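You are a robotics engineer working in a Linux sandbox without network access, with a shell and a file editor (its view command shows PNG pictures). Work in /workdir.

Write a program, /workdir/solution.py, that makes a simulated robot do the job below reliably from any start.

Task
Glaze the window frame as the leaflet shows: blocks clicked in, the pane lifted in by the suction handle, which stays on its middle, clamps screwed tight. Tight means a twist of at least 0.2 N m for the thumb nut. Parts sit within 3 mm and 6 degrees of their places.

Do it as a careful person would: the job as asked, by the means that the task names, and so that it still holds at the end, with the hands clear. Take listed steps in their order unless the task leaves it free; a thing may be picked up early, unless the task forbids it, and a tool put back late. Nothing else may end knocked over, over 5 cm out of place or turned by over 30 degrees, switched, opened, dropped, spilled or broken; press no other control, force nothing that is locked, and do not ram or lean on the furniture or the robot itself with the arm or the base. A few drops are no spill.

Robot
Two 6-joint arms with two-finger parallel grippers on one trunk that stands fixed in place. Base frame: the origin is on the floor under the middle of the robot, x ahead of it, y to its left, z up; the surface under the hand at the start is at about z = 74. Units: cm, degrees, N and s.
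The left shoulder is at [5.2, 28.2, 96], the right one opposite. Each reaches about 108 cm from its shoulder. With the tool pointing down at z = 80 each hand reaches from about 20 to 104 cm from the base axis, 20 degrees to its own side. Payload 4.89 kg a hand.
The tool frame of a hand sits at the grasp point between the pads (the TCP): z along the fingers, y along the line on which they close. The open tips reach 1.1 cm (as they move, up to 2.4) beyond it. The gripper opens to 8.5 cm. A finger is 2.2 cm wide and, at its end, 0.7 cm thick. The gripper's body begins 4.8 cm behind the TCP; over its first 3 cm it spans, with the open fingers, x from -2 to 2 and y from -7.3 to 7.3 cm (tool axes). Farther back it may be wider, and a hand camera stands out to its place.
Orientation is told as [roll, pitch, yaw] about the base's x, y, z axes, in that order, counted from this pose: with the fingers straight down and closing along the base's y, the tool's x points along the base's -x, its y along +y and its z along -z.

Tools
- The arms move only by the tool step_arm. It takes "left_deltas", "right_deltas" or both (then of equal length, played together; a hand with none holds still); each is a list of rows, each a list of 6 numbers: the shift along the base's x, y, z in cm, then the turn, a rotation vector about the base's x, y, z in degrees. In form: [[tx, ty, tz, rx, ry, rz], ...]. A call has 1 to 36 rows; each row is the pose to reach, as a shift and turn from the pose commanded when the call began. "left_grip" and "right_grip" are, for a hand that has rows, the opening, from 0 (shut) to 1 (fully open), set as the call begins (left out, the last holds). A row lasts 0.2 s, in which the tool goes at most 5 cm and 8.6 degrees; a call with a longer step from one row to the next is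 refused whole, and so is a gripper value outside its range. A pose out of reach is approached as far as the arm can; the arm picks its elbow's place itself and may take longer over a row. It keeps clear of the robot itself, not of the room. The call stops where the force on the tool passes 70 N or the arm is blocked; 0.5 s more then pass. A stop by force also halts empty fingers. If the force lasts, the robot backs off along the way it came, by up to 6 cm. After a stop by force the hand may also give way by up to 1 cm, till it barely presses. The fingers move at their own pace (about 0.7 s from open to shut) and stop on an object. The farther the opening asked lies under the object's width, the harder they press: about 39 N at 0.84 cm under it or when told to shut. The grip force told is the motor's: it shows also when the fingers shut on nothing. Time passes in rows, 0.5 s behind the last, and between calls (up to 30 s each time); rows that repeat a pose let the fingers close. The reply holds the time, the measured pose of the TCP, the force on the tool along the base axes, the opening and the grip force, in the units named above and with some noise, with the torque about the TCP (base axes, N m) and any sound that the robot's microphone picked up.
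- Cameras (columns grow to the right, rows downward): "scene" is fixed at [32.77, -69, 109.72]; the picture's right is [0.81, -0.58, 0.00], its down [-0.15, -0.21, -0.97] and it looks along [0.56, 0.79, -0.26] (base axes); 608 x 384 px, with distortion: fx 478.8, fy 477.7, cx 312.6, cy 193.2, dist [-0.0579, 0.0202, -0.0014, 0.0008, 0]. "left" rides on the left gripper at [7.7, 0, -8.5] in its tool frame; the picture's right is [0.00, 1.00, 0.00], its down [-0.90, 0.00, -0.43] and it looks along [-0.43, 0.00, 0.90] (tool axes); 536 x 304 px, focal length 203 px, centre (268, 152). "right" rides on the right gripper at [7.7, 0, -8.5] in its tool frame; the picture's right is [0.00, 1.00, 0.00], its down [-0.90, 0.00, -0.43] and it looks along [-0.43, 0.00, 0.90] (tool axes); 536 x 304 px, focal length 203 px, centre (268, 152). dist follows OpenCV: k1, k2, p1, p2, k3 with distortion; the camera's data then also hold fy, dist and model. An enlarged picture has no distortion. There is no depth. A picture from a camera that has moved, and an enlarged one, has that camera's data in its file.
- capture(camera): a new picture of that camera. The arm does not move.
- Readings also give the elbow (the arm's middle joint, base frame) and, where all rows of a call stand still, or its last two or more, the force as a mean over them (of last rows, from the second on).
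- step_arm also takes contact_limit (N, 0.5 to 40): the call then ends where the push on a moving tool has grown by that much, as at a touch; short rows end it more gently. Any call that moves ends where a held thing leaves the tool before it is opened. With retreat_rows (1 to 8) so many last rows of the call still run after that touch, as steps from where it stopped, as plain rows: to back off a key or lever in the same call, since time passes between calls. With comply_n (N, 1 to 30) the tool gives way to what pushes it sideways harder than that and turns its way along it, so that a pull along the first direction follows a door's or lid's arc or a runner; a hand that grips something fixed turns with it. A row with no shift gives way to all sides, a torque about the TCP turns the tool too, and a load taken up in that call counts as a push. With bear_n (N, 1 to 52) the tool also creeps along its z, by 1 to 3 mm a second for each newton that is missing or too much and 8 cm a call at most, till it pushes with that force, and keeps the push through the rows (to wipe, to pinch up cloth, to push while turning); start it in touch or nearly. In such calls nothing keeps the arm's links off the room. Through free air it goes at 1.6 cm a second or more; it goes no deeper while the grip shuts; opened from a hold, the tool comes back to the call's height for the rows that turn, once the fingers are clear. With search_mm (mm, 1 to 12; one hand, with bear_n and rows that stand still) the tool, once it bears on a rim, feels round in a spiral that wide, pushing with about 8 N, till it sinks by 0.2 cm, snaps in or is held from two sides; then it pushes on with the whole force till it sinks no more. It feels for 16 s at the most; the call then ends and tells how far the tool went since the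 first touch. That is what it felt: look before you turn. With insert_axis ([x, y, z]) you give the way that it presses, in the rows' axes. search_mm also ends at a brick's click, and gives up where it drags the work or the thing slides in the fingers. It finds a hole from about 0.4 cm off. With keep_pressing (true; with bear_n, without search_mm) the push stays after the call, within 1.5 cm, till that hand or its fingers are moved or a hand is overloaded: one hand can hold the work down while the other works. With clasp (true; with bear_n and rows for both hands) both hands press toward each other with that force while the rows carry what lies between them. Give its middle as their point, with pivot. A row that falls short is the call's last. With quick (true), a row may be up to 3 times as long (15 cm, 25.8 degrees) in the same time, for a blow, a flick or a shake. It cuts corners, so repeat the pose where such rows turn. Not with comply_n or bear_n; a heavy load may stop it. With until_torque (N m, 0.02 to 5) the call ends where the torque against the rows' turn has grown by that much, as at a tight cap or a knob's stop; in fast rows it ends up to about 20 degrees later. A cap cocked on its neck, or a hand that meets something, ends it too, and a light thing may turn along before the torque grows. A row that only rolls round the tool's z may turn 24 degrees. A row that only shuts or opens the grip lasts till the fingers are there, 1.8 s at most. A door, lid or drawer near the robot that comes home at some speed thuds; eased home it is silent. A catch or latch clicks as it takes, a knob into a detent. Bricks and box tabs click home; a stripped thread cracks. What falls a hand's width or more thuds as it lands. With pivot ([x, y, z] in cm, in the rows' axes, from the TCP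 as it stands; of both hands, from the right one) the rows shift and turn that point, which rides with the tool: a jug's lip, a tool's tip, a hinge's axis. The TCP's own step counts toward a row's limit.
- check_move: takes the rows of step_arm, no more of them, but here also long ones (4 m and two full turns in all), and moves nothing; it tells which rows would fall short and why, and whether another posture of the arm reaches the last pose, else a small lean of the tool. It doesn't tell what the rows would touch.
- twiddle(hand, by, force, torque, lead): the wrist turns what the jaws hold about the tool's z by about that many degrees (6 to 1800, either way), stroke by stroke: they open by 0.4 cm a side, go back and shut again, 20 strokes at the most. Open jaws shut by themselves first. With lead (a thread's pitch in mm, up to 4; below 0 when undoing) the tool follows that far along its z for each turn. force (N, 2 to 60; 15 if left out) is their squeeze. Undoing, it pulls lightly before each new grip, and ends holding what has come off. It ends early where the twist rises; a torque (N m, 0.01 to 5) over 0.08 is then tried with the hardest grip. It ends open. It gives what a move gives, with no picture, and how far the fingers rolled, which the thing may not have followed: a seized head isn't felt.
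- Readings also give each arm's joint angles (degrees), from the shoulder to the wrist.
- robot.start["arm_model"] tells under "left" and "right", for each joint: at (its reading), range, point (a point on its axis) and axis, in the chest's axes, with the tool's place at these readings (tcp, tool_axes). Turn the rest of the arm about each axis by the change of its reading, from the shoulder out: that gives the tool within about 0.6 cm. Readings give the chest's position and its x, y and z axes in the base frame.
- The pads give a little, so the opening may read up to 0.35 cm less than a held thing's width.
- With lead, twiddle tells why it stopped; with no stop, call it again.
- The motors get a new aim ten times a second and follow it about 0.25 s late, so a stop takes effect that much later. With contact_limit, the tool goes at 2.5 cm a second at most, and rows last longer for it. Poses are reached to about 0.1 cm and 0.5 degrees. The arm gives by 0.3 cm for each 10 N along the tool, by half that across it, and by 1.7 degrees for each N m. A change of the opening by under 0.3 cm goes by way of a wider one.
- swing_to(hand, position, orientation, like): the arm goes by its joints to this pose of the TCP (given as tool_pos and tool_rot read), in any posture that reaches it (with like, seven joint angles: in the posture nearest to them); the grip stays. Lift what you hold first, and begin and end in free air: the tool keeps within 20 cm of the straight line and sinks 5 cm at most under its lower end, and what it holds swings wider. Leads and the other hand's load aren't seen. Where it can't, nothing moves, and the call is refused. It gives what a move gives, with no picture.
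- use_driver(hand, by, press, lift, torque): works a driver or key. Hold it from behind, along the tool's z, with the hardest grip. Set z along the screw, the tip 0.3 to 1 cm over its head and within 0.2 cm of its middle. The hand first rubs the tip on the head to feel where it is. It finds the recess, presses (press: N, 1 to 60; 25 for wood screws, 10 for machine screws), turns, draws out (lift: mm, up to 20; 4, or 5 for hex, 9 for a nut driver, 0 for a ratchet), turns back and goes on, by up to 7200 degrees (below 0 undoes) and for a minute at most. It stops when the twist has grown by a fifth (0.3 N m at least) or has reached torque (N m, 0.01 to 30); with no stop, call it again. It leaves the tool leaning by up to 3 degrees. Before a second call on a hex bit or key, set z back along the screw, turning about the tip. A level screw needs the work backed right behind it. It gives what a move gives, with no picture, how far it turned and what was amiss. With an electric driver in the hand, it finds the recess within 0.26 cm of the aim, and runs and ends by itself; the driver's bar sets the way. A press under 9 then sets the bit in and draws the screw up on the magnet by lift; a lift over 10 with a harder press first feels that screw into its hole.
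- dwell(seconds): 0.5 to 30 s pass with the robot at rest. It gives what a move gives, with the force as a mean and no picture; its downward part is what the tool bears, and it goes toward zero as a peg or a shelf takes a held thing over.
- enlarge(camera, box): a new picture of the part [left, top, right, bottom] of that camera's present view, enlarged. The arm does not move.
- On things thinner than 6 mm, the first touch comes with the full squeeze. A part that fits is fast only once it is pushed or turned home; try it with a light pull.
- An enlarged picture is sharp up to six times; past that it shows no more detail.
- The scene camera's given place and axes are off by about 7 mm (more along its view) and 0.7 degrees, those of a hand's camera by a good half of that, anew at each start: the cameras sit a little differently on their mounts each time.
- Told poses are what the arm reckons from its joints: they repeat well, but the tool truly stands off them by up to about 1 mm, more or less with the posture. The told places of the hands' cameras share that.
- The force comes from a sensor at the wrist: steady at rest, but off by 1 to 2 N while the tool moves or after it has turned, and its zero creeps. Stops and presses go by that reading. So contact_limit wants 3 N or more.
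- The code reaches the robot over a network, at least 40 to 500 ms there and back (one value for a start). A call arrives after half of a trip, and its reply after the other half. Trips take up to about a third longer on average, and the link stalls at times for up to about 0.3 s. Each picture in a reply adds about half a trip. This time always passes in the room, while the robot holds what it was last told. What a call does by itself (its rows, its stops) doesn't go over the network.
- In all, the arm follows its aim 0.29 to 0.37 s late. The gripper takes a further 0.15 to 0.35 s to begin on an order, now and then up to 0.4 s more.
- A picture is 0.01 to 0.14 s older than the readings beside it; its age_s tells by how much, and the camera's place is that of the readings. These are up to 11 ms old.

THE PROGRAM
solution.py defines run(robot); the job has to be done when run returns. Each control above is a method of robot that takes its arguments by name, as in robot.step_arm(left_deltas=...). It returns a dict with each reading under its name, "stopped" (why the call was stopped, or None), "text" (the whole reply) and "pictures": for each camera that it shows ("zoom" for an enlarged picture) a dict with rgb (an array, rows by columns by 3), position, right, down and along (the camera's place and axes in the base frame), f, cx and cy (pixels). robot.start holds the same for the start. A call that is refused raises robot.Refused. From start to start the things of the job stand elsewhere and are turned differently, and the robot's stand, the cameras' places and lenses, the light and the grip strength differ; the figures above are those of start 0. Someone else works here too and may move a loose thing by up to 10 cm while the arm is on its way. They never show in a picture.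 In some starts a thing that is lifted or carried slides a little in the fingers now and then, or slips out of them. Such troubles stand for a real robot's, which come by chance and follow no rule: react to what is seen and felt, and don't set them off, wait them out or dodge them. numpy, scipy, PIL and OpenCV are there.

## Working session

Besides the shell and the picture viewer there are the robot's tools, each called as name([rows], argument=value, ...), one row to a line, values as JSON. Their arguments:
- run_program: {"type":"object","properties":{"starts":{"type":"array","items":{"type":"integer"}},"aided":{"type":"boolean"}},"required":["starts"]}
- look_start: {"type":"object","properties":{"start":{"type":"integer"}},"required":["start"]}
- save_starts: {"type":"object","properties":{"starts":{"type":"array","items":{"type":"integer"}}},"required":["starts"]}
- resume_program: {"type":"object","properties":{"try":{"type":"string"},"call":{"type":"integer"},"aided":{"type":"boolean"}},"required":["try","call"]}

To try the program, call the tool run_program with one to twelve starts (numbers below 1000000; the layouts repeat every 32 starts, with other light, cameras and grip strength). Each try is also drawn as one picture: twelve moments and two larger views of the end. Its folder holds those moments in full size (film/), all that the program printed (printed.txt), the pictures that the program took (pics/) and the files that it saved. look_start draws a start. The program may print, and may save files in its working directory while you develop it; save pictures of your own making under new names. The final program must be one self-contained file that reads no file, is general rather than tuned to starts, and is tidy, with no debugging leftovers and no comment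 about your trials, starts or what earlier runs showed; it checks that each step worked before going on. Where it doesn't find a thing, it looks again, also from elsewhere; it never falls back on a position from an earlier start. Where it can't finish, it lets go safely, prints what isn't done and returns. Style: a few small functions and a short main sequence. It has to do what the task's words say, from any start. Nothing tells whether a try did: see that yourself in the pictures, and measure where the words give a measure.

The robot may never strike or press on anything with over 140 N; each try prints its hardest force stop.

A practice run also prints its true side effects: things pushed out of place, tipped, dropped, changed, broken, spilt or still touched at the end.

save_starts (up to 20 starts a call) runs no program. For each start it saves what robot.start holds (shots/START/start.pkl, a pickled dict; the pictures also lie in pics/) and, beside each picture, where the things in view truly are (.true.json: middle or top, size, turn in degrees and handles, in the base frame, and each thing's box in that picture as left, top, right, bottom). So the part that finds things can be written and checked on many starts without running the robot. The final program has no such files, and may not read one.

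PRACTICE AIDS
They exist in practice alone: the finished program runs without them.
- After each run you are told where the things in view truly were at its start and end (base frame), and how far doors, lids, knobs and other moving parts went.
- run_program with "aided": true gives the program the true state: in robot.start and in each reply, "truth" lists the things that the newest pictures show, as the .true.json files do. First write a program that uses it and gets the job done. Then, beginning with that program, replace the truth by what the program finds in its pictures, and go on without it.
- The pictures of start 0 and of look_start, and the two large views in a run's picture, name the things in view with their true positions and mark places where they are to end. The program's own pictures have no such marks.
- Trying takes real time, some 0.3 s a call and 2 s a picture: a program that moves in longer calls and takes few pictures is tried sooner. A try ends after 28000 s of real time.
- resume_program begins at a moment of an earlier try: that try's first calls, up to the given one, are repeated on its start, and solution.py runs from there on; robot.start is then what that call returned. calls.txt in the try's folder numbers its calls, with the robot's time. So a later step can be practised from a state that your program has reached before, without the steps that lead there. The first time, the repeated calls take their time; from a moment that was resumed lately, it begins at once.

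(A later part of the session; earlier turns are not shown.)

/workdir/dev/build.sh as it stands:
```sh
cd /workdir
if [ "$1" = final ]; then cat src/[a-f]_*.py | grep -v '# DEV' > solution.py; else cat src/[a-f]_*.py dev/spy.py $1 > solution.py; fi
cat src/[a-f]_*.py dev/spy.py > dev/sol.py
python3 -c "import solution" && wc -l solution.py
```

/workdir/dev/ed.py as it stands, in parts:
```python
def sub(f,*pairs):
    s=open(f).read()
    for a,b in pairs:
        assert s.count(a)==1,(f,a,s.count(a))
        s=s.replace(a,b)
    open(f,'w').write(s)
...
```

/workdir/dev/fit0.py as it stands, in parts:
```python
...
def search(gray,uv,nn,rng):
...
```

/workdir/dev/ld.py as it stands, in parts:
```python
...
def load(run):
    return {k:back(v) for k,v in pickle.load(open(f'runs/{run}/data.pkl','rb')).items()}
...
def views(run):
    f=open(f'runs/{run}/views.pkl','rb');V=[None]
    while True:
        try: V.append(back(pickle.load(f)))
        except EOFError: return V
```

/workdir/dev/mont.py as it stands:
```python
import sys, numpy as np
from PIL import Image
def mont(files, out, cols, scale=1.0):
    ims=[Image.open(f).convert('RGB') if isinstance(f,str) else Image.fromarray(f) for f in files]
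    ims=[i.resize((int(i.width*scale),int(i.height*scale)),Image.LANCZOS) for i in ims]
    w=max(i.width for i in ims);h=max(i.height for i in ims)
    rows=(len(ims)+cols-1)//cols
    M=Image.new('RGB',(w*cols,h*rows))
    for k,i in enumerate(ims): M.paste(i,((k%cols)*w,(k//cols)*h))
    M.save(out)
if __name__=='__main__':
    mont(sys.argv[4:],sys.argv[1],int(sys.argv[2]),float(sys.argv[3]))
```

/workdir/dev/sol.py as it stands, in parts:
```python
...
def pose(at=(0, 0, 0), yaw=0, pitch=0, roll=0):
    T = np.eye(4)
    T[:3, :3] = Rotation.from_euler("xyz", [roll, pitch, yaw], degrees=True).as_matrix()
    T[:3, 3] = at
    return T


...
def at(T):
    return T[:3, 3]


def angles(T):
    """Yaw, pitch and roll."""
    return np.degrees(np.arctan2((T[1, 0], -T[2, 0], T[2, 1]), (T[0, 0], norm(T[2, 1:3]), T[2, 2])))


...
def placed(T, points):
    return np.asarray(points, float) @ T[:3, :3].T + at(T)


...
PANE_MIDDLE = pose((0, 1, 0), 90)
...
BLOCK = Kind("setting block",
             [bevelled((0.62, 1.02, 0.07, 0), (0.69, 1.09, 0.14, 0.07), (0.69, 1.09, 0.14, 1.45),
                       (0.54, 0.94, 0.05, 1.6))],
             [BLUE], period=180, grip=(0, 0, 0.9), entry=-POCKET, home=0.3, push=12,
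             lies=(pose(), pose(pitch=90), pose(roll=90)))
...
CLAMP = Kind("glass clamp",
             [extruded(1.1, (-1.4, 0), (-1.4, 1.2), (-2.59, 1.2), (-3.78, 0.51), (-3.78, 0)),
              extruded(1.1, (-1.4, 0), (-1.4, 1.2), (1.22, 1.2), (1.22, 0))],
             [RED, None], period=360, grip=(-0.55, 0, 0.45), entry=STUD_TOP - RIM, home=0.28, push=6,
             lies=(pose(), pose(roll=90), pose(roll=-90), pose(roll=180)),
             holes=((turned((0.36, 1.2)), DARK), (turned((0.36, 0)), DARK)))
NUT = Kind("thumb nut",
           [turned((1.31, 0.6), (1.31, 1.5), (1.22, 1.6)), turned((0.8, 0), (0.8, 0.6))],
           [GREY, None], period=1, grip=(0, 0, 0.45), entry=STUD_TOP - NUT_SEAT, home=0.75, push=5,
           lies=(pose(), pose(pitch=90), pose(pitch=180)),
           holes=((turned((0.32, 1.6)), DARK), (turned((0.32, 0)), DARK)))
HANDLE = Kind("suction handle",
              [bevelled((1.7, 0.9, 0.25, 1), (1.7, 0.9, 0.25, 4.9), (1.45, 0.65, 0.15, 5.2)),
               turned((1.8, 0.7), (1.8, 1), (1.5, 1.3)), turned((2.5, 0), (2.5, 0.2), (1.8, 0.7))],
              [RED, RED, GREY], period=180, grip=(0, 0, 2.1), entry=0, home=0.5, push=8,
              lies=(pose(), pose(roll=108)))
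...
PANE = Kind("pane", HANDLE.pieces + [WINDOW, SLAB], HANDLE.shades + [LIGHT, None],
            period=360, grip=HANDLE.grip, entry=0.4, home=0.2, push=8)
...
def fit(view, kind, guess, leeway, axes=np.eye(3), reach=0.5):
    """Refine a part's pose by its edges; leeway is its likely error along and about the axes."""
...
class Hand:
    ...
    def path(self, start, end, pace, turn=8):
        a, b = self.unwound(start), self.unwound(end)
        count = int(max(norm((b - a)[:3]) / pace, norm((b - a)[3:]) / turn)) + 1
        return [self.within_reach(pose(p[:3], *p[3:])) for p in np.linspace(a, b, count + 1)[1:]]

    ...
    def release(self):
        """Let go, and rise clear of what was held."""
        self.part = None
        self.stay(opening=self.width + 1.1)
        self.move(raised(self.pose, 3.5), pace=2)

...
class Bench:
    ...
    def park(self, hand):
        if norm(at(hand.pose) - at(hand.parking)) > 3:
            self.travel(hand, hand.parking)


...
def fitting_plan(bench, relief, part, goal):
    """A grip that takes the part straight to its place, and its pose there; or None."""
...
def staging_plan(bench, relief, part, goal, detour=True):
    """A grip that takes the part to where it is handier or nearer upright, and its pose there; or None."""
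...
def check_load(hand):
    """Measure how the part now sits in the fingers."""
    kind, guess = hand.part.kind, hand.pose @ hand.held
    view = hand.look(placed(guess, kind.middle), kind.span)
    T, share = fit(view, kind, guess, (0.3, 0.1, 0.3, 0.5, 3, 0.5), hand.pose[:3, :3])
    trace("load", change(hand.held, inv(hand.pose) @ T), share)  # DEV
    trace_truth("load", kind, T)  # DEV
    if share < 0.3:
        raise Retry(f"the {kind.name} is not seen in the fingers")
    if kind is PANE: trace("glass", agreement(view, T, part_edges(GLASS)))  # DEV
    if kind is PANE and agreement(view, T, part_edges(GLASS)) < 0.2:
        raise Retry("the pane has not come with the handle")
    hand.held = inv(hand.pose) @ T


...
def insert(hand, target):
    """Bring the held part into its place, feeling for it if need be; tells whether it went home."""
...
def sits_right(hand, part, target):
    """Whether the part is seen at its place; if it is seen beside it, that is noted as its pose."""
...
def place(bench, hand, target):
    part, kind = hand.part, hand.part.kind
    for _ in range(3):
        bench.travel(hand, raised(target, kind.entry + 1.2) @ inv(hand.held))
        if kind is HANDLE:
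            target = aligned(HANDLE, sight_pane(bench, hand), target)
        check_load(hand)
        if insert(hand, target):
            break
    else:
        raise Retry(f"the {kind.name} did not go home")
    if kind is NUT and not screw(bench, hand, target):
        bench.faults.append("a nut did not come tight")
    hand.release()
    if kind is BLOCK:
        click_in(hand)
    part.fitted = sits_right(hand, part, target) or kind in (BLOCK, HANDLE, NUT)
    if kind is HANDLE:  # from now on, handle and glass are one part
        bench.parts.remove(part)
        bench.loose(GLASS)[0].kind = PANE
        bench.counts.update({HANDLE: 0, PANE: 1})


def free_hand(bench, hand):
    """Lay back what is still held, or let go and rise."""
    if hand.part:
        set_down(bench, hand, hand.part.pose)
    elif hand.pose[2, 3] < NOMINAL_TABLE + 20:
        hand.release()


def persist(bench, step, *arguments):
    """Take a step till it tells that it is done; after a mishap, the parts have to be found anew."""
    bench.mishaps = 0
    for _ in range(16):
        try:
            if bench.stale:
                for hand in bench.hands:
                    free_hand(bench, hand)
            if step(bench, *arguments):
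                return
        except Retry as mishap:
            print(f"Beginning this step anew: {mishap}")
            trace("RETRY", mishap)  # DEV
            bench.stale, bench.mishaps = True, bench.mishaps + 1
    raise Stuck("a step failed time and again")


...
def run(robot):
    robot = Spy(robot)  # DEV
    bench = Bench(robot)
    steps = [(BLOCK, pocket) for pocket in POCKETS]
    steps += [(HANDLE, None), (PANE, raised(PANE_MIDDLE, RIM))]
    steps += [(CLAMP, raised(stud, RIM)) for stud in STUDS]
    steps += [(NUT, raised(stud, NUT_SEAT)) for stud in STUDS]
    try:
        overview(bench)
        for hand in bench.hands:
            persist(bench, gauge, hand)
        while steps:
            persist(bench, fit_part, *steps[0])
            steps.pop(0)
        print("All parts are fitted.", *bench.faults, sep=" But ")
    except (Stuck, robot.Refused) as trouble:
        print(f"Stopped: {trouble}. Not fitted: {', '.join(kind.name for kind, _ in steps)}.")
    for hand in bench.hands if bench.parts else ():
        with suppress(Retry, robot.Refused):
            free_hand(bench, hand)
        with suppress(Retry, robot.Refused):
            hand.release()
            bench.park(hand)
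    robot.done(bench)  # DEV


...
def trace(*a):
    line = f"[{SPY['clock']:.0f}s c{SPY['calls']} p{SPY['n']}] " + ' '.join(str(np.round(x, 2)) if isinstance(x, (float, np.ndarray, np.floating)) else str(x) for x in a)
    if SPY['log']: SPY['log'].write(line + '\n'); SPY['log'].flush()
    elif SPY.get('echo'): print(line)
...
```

View /workdir/tmp/m.png

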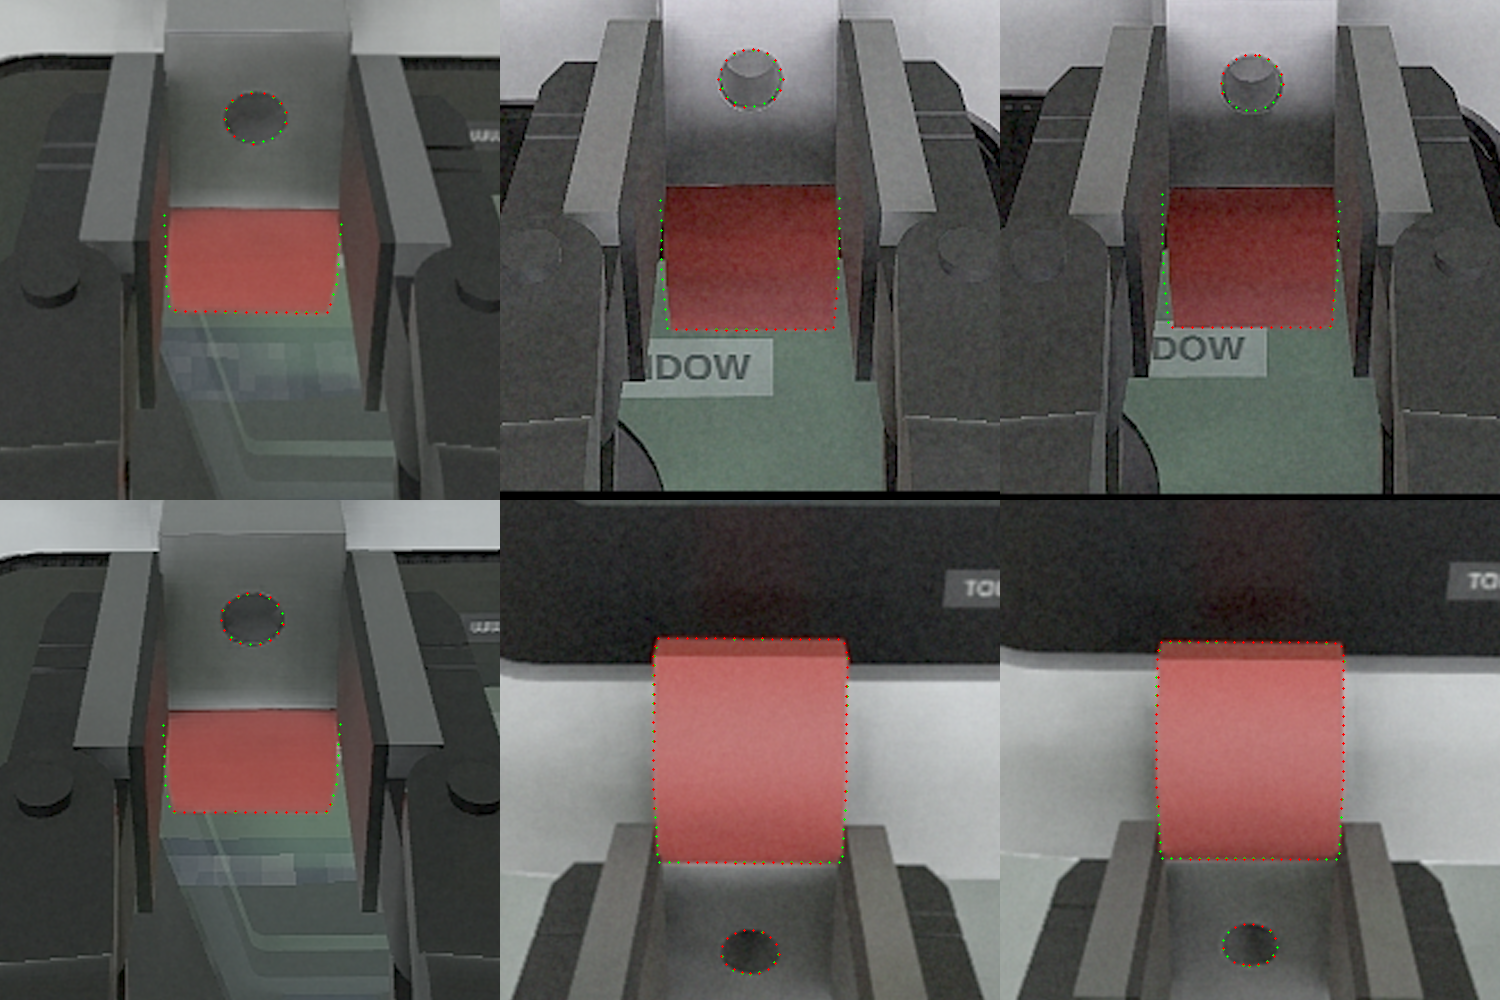

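```bash
cd /workdir && cat > dev/t32.py <<'E'
import sys,re;sys.path.insert(0,'dev')
from ld import *
from multiprocessing import Pool
K={k.name:k for k in (BLOCK,HANDLE,PANE,CLAMP,NUT)}
def one(f):
    L=open(f).read().split('\n');V=views(f.split('/')[1]);out=[];first=True
    for i,l in enumerate(L):
        if 'PLAN' in l: first=True
        if '] load [' in l and 'TRUTH load' in L[i+1]:
            if not first: continue
            first=False
            n=int(re.search(r' p(\d+)\]',l).group(1));v=V[n];kind=K[re.search(r'TRUTH load (.*) est-true',L[i+1]).group(1)]
            true=np.array(re.findall(r'\[([^\[]*)\]',L[i+1])[-1].split(','),float)
            g=v.hand@v.held;R=v.hand[:3,:3];Y=pose(yaw=angles(v.hand)[0])[:3,:3]
            def err(T): return ((placed(T,kind.middle) if kind is not PANE else placed(T@inv(PANE_MIDDLE),(0,.3,-.2)))-true)@Y
            row=[err(g)]
            for give in (0.01,0.3):
                T,sh=fit(v,kind,g,(0.3,0.1,give,0.5,3,0.5),R)
                row+=[err(T),(at(T)-at(g))@R,[sh]]
            out.append((kind.name,f.split('/')[1],n,np.concatenate(row)))
    return out
if __name__=='__main__':
    np.set_printoptions(precision=2)
    O=sum(Pool(4).map(one,sorted(glob.glob('runs/025_*/trace.txt')+glob.glob('runs/019_*/trace.txt'))),[])
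    pickle.dump(O,open('tmp/loads.pkl','wb'))
    for k in K:
        A=np.array([o[3] for o in O if o[0]==k]);print(k,len(A),' guess err | tight err, chg, share | free err, chg, share');print(np.percentile(A,[0,5,50,95,100],axis=0))
    for o in O:
        a=o[3]
        if max(abs(a[[0,2]]))>.22 or abs(a[6])>.14 or max(abs(a[[10,12]]))>.3: print(o[:3],a)
E
nproc; python3 dev/t32.py
```

```text
2
setting block 102  guess err | tight err, chg, share | free err, chg, share
[[-0.21 -0.14 -0.23 -0.14 -0.16 -0.22 -0.48 -0.08 -0.    0.94 -0.29 -0.16 -0.19 -0.79 -0.09 -0.17  0.94]
 [-0.12 -0.1  -0.14 -0.11 -0.11 -0.14 -0.12 -0.07 -0.    1.   -0.14 -0.11 -0.15 -0.13 -0.07 -0.08  1.  ]
 [-0.    0.    0.   -0.   -0.02  0.01  0.01 -0.02  0.    1.   -0.01 -0.02  0.02 -0.   -0.02  0.01  1.  ]
 [ 0.11  0.09  0.15  0.12  0.09  0.18  0.1   0.03  0.    1.    0.11  0.09  0.19  0.11  0.03  0.11  1.  ]
 [ 0.28  0.13  0.31  0.17  0.1   0.3   0.16  0.04  0.    1.    0.15  0.1   0.76  0.17  0.06  0.65  1.  ]]
suction handle 23  guess err | tight err, chg, share | free err, chg, share
[[-0.14 -0.06 -0.12 -0.44 -0.14 -0.12 -0.12 -0.09 -0.01  0.75 -0.1  -0.14 -0.11 -0.11 -0.09 -0.54  0.98]
 [-0.12 -0.05 -0.09 -0.15 -0.1  -0.09 -0.09 -0.08 -0.01  0.98 -0.1  -0.09 -0.1  -0.09 -0.08 -0.11  0.99]
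 [-0.02  0.02 -0.   -0.01 -0.02 -0.   -0.01 -0.02 -0.    1.    0.01 -0.02 -0.01  0.   -0.03 -0.01  1.  ]
 [ 0.12  0.05  0.12  0.14  0.07  0.11  0.08  0.05  0.01  1.    0.11  0.07  0.06  0.08  0.05  0.05  1.  ]
 [ 0.15  0.07  0.53  0.14  0.09  0.5   0.16  0.09  0.02  1.    0.13  0.09  0.07  0.16  0.09  0.11  1.  ]]
pane 23  guess err | tight err, chg, share | free err, chg, share
[[-0.31 -0.14 -0.14 -0.27 -0.18 -0.12 -0.05 -0.08 -0.05  0.72 -0.28 -0.18 -0.13 -0.04 -0.08 -0.1   0.73]
 [-0.28 -0.09 -0.13 -0.24 -0.12 -0.09 -0.04 -0.06 -0.03  0.73 -0.24 -0.12 -0.1  -0.04 -0.06 -0.09  0.74]
 [-0.09 -0.02  0.02 -0.09 -0.02  0.01  0.02  0.    0.01  0.82 -0.09 -0.02  0.02  0.01  0.01  0.02  0.82]
 [ 0.05  0.06  0.09  0.02  0.06  0.09  0.09  0.06  0.03  0.86  0.02  0.06  0.09  0.09  0.06  0.08  0.86]
 [ 0.06  0.07  0.13  0.04  0.11  0.1   0.14  0.06  0.04  0.86  0.03  0.12  0.12  0.17  0.07  0.1   0.86]]
glass clamp 97  guess err | tight err, chg, share | free err, chg, share
[[-0.29 -0.16 -0.22 -0.54 -0.15 -0.21 -0.27 -0.08 -0.01  0.51 -0.33 -0.15 -0.25 -0.28 -0.09 -0.25  0.53]
 [-0.14 -0.09 -0.14 -0.14 -0.12 -0.12 -0.15 -0.07 -0.01  0.68 -0.23 -0.12 -0.15 -0.2  -0.07 -0.11  0.68]
 [ 0.01  0.01  0.    0.01 -0.02  0.01 -0.   -0.03  0.    1.   -0.01 -0.02  0.06 -0.03 -0.03  0.04  1.  ]
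 [ 0.15  0.1   0.12  0.18  0.08  0.12  0.12  0.04  0.01  1.    0.2   0.08  0.2   0.12  0.04  0.21  1.  ]
 [ 0.3   0.13  0.48  0.23  0.11  0.47  0.22  0.06  0.01  1.    0.22  0.11  0.27  0.16  0.07  0.28  1.  ]]
thumb nut 92  guess err | tight err, chg, share | free err, chg, share
[[-0.19 -0.12 -0.23 -0.18 -0.14 -0.22 -0.18 -0.11 -0.    0.52 -0.17 -0.14 -0.22 -0.16 -0.11 -0.13  0.55]
 [-0.13 -0.1  -0.11 -0.11 -0.12 -0.14 -0.14 -0.09 -0.    0.69 -0.11 -0.12 -0.16 -0.1  -0.09 -0.08  0.7 ]
 [ 0.02  0.01 -0.01  0.01 -0.01 -0.01 -0.01 -0.02 -0.    0.9   0.02 -0.02 -0.01  0.01 -0.02 -0.01  0.9 ]
 [ 0.19  0.1   0.08  0.15  0.09  0.09  0.13  0.03  0.    1.    0.14  0.08  0.09  0.13  0.03  0.06  1.  ]
 [ 0.3   0.22  0.11  0.34  0.18  0.11  0.3   0.05  0.01  1.    0.26  0.18  0.13  0.15  0.05  0.28  1.  ]]
('thumb nut', '019_start101', 76) [-0.12  0.01 -0.07  0.01  0.01 -0.05  0.14  0.    0.    1.   -0.02  0.01 -0.01  0.11  0.01  0.04  1.  ]
('setting block', '019_start103', 58) [ 0.28 -0.05 -0.07  0.04 -0.03  0.03 -0.46  0.02  0.    1.   -0.21 -0.05  0.76 -0.79 -0.    0.65  1.  ]
('thumb nut', '019_start103', 127) [ 0.01 -0.12 -0.1   0.15 -0.13 -0.1   0.15 -0.    0.    0.82  0.09 -0.13 -0.01  0.07 -0.    0.08  0.82]
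('glass clamp', '019_start107', 51) [ 0.16 -0.02  0.06  0.   -0.06  0.08 -0.16 -0.05  0.01  1.   -0.02 -0.06  0.13 -0.17 -0.05  0.08  1.  ]
('setting block', '019_start110', 35) [ 0.23 -0.08  0.15 -0.05 -0.04  0.21 -0.42  0.04  0.    1.   -0.25 -0.03  0.66 -0.61  0.06  0.41  1.  ]
('thumb nut', '019_start97', 72) [-0.08  0.02 -0.    0.09  0.05  0.01  0.17  0.02  0.    1.    0.05  0.05  0.05  0.13  0.03  0.04  1.  ]
('setting block', '019_start98', 45) [ 0.24 -0.1   0.02 -0.04 -0.11  0.12 -0.48 -0.01  0.    0.97 -0.29 -0.07  0.73 -0.77  0.03  0.54  1.  ]
('setting block', '019_start99', 29) [ 0.04 -0.01 -0.23  0.1  -0.08 -0.22  0.06 -0.07  0.    1.    0.07 -0.08 -0.19  0.05 -0.07  0.03  1.  ]
('pane', '019_start99', 59) [-0.28  0.01  0.   -0.15 -0.04 -0.07  0.14 -0.05 -0.05  0.79 -0.13 -0.04 -0.13  0.17 -0.05 -0.1   0.8 ]
('thumb nut', '019_start99', 84) [ 0.23  0.1  -0.1   0.13 -0.   -0.14 -0.08 -0.1   0.    0.98  0.12 -0.   -0.13 -0.09 -0.1   0.01  0.98]
('suction handle', '025_start105', 42) [-0.09  0.   -0.03  0.1  -0.02 -0.03  0.16 -0.03  0.    1.    0.09 -0.02 -0.01  0.16 -0.03  0.02  1.  ]
('glass clamp', '025_start105', 48) [ 0.04  0.04 -0.11  0.21  0.03 -0.08  0.18 -0.01  0.    1.    0.18  0.03 -0.05  0.16 -0.01  0.04  1.  ]
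('thumb nut', '025_start128', 65) [ 0.28 -0.11  0.05  0.21 -0.09  0.02 -0.07  0.01 -0.    0.77  0.22 -0.09  0.01 -0.06  0.01 -0.02  0.77]
('thumb nut', '025_start130', 94) [ 0.06  0.09  0.05 -0.11  0.02  0.05 -0.17 -0.07 -0.    0.81 -0.06  0.02 -0.02 -0.11 -0.07 -0.07  0.75]
('glass clamp', '025_start134', 62) [ 0.02 -0.06  0.32 -0.19 -0.04  0.27 -0.26  0.02 -0.    0.92 -0.11 -0.04  0.1  -0.13  0.02 -0.16  0.9 ]
('suction handle', '025_start136', 42) [-0.03  0.04  0.53 -0.44 -0.02  0.5  -0.08 -0.05 -0.01  0.75 -0.   -0.02 -0.01  0.   -0.06 -0.54  1.  ]
('setting block', '025_start138', 31) [ 0.1  -0.05  0.31  0.   -0.04  0.3  -0.04  0.01 -0.    1.    0.13 -0.05  0.17  0.01  0.01 -0.14  1.  ]
('setting block', '025_start138', 34) [ 0.1   0.    0.26 -0.07 -0.04  0.26 -0.15 -0.04 -0.    1.   -0.03 -0.04  0.19 -0.13 -0.04 -0.07  1.  ]
('glass clamp', '025_start138', 50) [ 0.04 -0.05  0.04  0.18 -0.05  0.07  0.15 -0.   -0.    1.    0.19 -0.05  0.06  0.16 -0.   -0.02  1.  ]
('glass clamp', '025_start138', 53) [-0.29  0.01  0.48 -0.54 -0.03  0.47 -0.27 -0.03 -0.    0.51 -0.33 -0.01  0.21 -0.04 -0.01 -0.25  0.53]
('glass clamp', '025_start138', 56) [ 0.05  0.03 -0.16 -0.13 -0.01  0.01 -0.27 -0.04  0.01  0.84 -0.17 -0.    0.19 -0.25 -0.03  0.28  1.  ]
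('thumb nut', '025_start138', 87) [ 0.09 -0.09 -0.23  0.34 -0.12 -0.2   0.3  -0.03  0.01  0.86  0.1  -0.13  0.05  0.05 -0.03  0.28  0.96]
('pane', '025_start140', 49) [-0.27  0.    0.01 -0.2   0.02  0.01  0.07  0.01  0.01  0.86 -0.2   0.02  0.03  0.07  0.01  0.02  0.86]
('glass clamp', '025_start140', 62) [ 0.   -0.04  0.03 -0.16 -0.08  0.03 -0.16 -0.04  0.    1.   -0.25 -0.08  0.14 -0.26 -0.04  0.12  1.  ]
('setting block', '025_start142', 33) [-0.21 -0.05  0.06 -0.06 -0.07  0.06  0.16 -0.02 -0.    1.   -0.04 -0.07  0.04  0.17 -0.02 -0.02  1.  ]
('pane', '025_start142', 46) [-0.31  0.07 -0.11 -0.27  0.11 -0.08  0.04  0.04  0.03  0.82 -0.28  0.12 -0.05  0.03  0.04  0.07  0.83]
('glass clamp', '025_start142', 55) [ 0.3   0.05 -0.01  0.16  0.05  0.   -0.15  0.    0.    0.94  0.15  0.05  0.02 -0.15  0.    0.03  0.94]
('thumb nut', '025_start142', 67) [ 0.3   0.04  0.    0.14  0.06  0.   -0.18  0.02 -0.    0.73  0.21  0.05 -0.08 -0.1   0.02 -0.08  0.72]
('thumb nut', '025_start142', 70) [ 0.25  0.13 -0.01  0.2   0.16 -0.02 -0.04  0.03 -0.    1.    0.26  0.16 -0.07  0.01  0.03 -0.06  1.  ]
('glass clamp', '025_start143', 48) [-0.06 -0.09 -0.03  0.17 -0.11 -0.1   0.22 -0.02  0.    0.65  0.1  -0.1   0.03  0.12 -0.01  0.13  0.65]
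('thumb nut', '025_start99', 73) [ 0.08  0.04 -0.04 -0.06 -0.03 -0.12 -0.17 -0.07 -0.    0.98 -0.   -0.03 -0.15 -0.13 -0.06 -0.05  0.98]
('thumb nut', '025_start99', 79) [ 0.05  0.03 -0.1  -0.08  0.01 -0.1  -0.15 -0.02 -0.    0.8  -0.03  0.01 -0.16 -0.09 -0.02 -0.06  0.81]
```

```bash
cd /workdir && cat > dev/t33.py <<'E'
import pickle,numpy as np
np.set_printoptions(precision=2,suppress=True,linewidth=200)
O=pickle.load(open('tmp/loads.pkl','rb'))
for k in ('setting block','suction handle','glass clamp','thumb nut'):
    A=np.array([o[3] for o in O if o[0]==k]);print(k)
    for name,free in (('free',np.ones(len(A),bool)),('tight',np.zeros(len(A),bool)),('share',A[:,16]>A[:,9]+.08),('shift',abs(A[:,6])>.2),('both',(abs(A[:,6])>.2)|(A[:,16]>A[:,9]+.08)),('down',A[:,15]<0),('down.1',A[:,15]<-.12)):
        E=np.where(free[:,None],A[:,10:13],A[:,3:6])
        print('  ',name,free.sum(),'rms',np.sqrt((E**2).mean(0)),'worst x',np.sort(abs(E[:,0]))[-4:],'z',np.sort(abs(E[:,2]))[-4:])
E
python3 dev/t33.py
```

```text
setting block
   free 102 rms [0.08 0.06 0.15] worst x [0.15 0.21 0.25 0.29] z [0.22 0.66 0.73 0.76]
   tight 0 rms [0.07 0.06 0.09] worst x [0.14 0.14 0.14 0.17] z [0.21 0.22 0.26 0.3 ]
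   share 0 rms [0.07 0.06 0.09] worst x [0.14 0.14 0.14 0.17] z [0.21 0.22 0.26 0.3 ]
   shift 3 rms [0.08 0.06 0.15] worst x [0.17 0.21 0.25 0.29] z [0.3  0.66 0.73 0.76]
   both 3 rms [0.08 0.06 0.15] worst x [0.17 0.21 0.25 0.29] z [0.3  0.66 0.73 0.76]
   down 36 rms [0.07 0.06 0.08] worst x [0.14 0.14 0.15 0.17] z [0.19 0.19 0.21 0.22]
   down.1 2 rms [0.07 0.06 0.08] worst x [0.14 0.14 0.14 0.17] z [0.18 0.21 0.22 0.26]
suction handle
   free 23 rms [0.06 0.06 0.05] worst x [0.1  0.1  0.11 0.13] z [0.07 0.08 0.1  0.11]
   tight 0 rms [0.12 0.06 0.12] worst x [0.14 0.14 0.15 0.44] z [0.1  0.11 0.12 0.5 ]
   share 1 rms [0.07 0.06 0.06] worst x [0.13 0.14 0.14 0.15] z [0.1  0.1  0.11 0.12]
   shift 0 rms [0.12 0.06 0.12] worst x [0.14 0.14 0.15 0.44] z [0.1  0.11 0.12 0.5 ]
   both 1 rms [0.07 0.06 0.06] worst x [0.13 0.14 0.14 0.15] z [0.1  0.1  0.11 0.12]
   down 15 rms [0.07 0.06 0.05] worst x [0.12 0.13 0.14 0.14] z [0.08 0.09 0.1  0.12]
   down.1 1 rms [0.07 0.06 0.06] worst x [0.13 0.14 0.14 0.15] z [0.1  0.1  0.11 0.12]
glass clamp
   free 97 rms [0.13 0.06 0.12] worst x [0.26 0.26 0.27 0.33] z [0.24 0.25 0.26 0.27]
   tight 0 rms [0.11 0.06 0.09] worst x [0.21 0.22 0.23 0.54] z [0.17 0.21 0.27 0.47]
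   share 1 rms [0.11 0.06 0.09] worst x [0.21 0.22 0.23 0.54] z [0.19 0.21 0.27 0.47]
   shift 4 rms [0.1  0.06 0.08] worst x [0.21 0.22 0.23 0.33] z [0.17 0.19 0.21 0.21]
   both 4 rms [0.1  0.06 0.08] worst x [0.21 0.22 0.23 0.33] z [0.17 0.19 0.21 0.21]
   down 34 rms [0.11 0.06 0.08] worst x [0.22 0.22 0.23 0.33] z [0.19 0.21 0.21 0.25]
   down.1 3 rms [0.1  0.06 0.08] worst x [0.21 0.22 0.23 0.33] z [0.16 0.17 0.21 0.21]
thumb nut
   free 92 rms [0.08 0.06 0.07] worst x [0.17 0.21 0.22 0.26] z [0.17 0.19 0.22 0.22]
   tight 0 rms [0.09 0.06 0.07] worst x [0.19 0.2  0.21 0.34] z [0.17 0.19 0.2  0.22]
   share 1 rms [0.08 0.06 0.06] worst x [0.18 0.19 0.2  0.21] z [0.14 0.17 0.19 0.22]
   shift 1 rms [0.08 0.06 0.06] worst x [0.18 0.19 0.2  0.21] z [0.14 0.17 0.19 0.22]
   both 1 rms [0.08 0.06 0.06] worst x [0.18 0.19 0.2  0.21] z [0.14 0.17 0.19 0.22]
   down 52 rms [0.09 0.06 0.08] worst x [0.21 0.22 0.26 0.34] z [0.19 0.2  0.22 0.22]
   down.1 1 rms [0.09 0.06 0.07] worst x [0.19 0.2  0.21 0.34] z [0.17 0.19 0.2  0.22]
```

```bash
cd /workdir && cat > dev/t34.py <<'E'
import re,glob,sys,numpy as np
np.set_printoptions(precision=2,suppress=True,linewidth=200)
D={}
for f in sorted(sum((glob.glob(f'runs/{r}_*/trace.txt') for r in sys.argv[1:]),[])):
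    for l in open(f):
        m=re.search(r'sits (.*?) \[(.*?)\] ([\d.]+)',l)
        if m:
            o=np.array(m.group(2).split(),float);D.setdefault(m.group(1),[]).append([np.linalg.norm(o[:3]),abs(o[5]),float(m.group(3))])
for k,v in D.items(): print(k,len(v),'off yaw share');print(np.percentile(v,[0,5,50,95,100],axis=0).T)
E
python3 dev/t34.py 019 025; cat dev/ed.py; awk 'length>115' src/*.py | grep -v DEV
```

```text
setting block 99 off yaw share
[[0.   0.01 0.03 0.06 0.38]
 [0.   0.01 0.23 0.55 0.92]
 [0.64 0.65 0.68 0.98 1.  ]]
suction handle 23 off yaw share
[[0.02 0.03 0.06 0.09 0.1 ]
 [0.01 0.01 0.21 0.49 0.92]
 [0.89 0.9  0.93 0.99 1.  ]]
pane 23 off yaw share
[[0.   0.01 0.04 0.09 0.11]
 [0.06 0.08 0.23 0.51 0.52]
 [0.65 0.66 0.78 0.84 0.85]]
glass clamp 92 off yaw share
[[0.01 0.02 0.06 0.11 0.15]
 [0.   0.03 0.15 0.47 0.84]
 [0.68 0.75 0.88 0.96 0.97]]
thumb nut 92 off yaw share
[[0.   0.01 0.04 0.08 0.1 ]
 [0.01 0.09 0.9  2.2  3.11]
 [0.69 0.73 0.89 0.95 0.98]]
def sub(f,*pairs):
    s=open(f).read()
    for a,b in pairs:
        assert s.count(a)==1,(f,a,s.count(a))
        s=s.replace(a,b)
    open(f,'w').write(s)
def between(f,a,b,new):
    s=open(f).read();i=s.index(a);j=s.index(b,i);open(f,'w').write(s[:i]+new+s[j:])
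A,B,C,D,E,F=['/workdir/src/'+n+'.py' for n in('a_geometry','b_seeing','c_moving','d_bench','e_planning','f_handling')]
        if grip and (fitting_plan(bench, relief, staged, goal) or staging_plan(bench, relief, staged, goal, False)):
```

```bash
cd /workdir && python3 - <<'E'
import sys;sys.path.insert(0,'dev')
from ed import *
sub(F,('''    """Measure how the part now sits in the fingers."""''','''    """Measure how the part now sits in the fingers: it may have sunk in them, but not risen."""'''),
('''    T, share = fit(view, kind, guess, (0.3, 0.1, 0.3, 0.5, 3, 0.5), hand.pose[:3, :3])
''','''    for slide in (0.3, 0.01):
        T, share = fit(view, kind, guess, (0.3, 0.1, slide, 0.5, 3, 0.5), hand.pose[:3, :3])
        if T[2, 3] < guess[2, 3] - 0.1:
            break
'''),
('''    part.fitted = sits_right(hand, part, target) or kind in (BLOCK, HANDLE, NUT)
''','''    part.fitted = sits_right(hand, part, target)
    if not part.fitted and kind in (BLOCK, HANDLE, NUT):  # these are fast, and cannot be set anew
        part.fitted = True
        bench.faults.append(f"a {kind.name} sits off its place")
'''),
('''    for hand in bench.hands if bench.parts else ():
        with suppress(Retry, robot.Refused):
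            free_hand(bench, hand)
        with suppress(Retry, robot.Refused):
            hand.release()
            bench.park(hand)
''','''    if bench.parts:
        withdraw(bench)
'''),
('''def persist(bench''','''def withdraw(bench):
    """Leave both hands empty and clear of the work."""
    for hand in bench.hands:
        with suppress(Retry, hand.robot.Refused):
            free_hand(bench, hand)
        with suppress(Retry, hand.robot.Refused):
            hand.release()
            bench.park(hand)


def persist(bench'''))
sub(A,('home=0.28','home=0.6'))
sub(E,('''        if grip and (fitting_plan(bench, relief, staged, goal) or staging_plan(bench, relief, staged, goal, False)):
''','''        if grip and (fitting_plan(bench, relief, staged, goal)
                     or staging_plan(bench, relief, staged, goal, detour=False)):
'''))
E
sh dev/build.sh
```

```text
1259 solution.py
```

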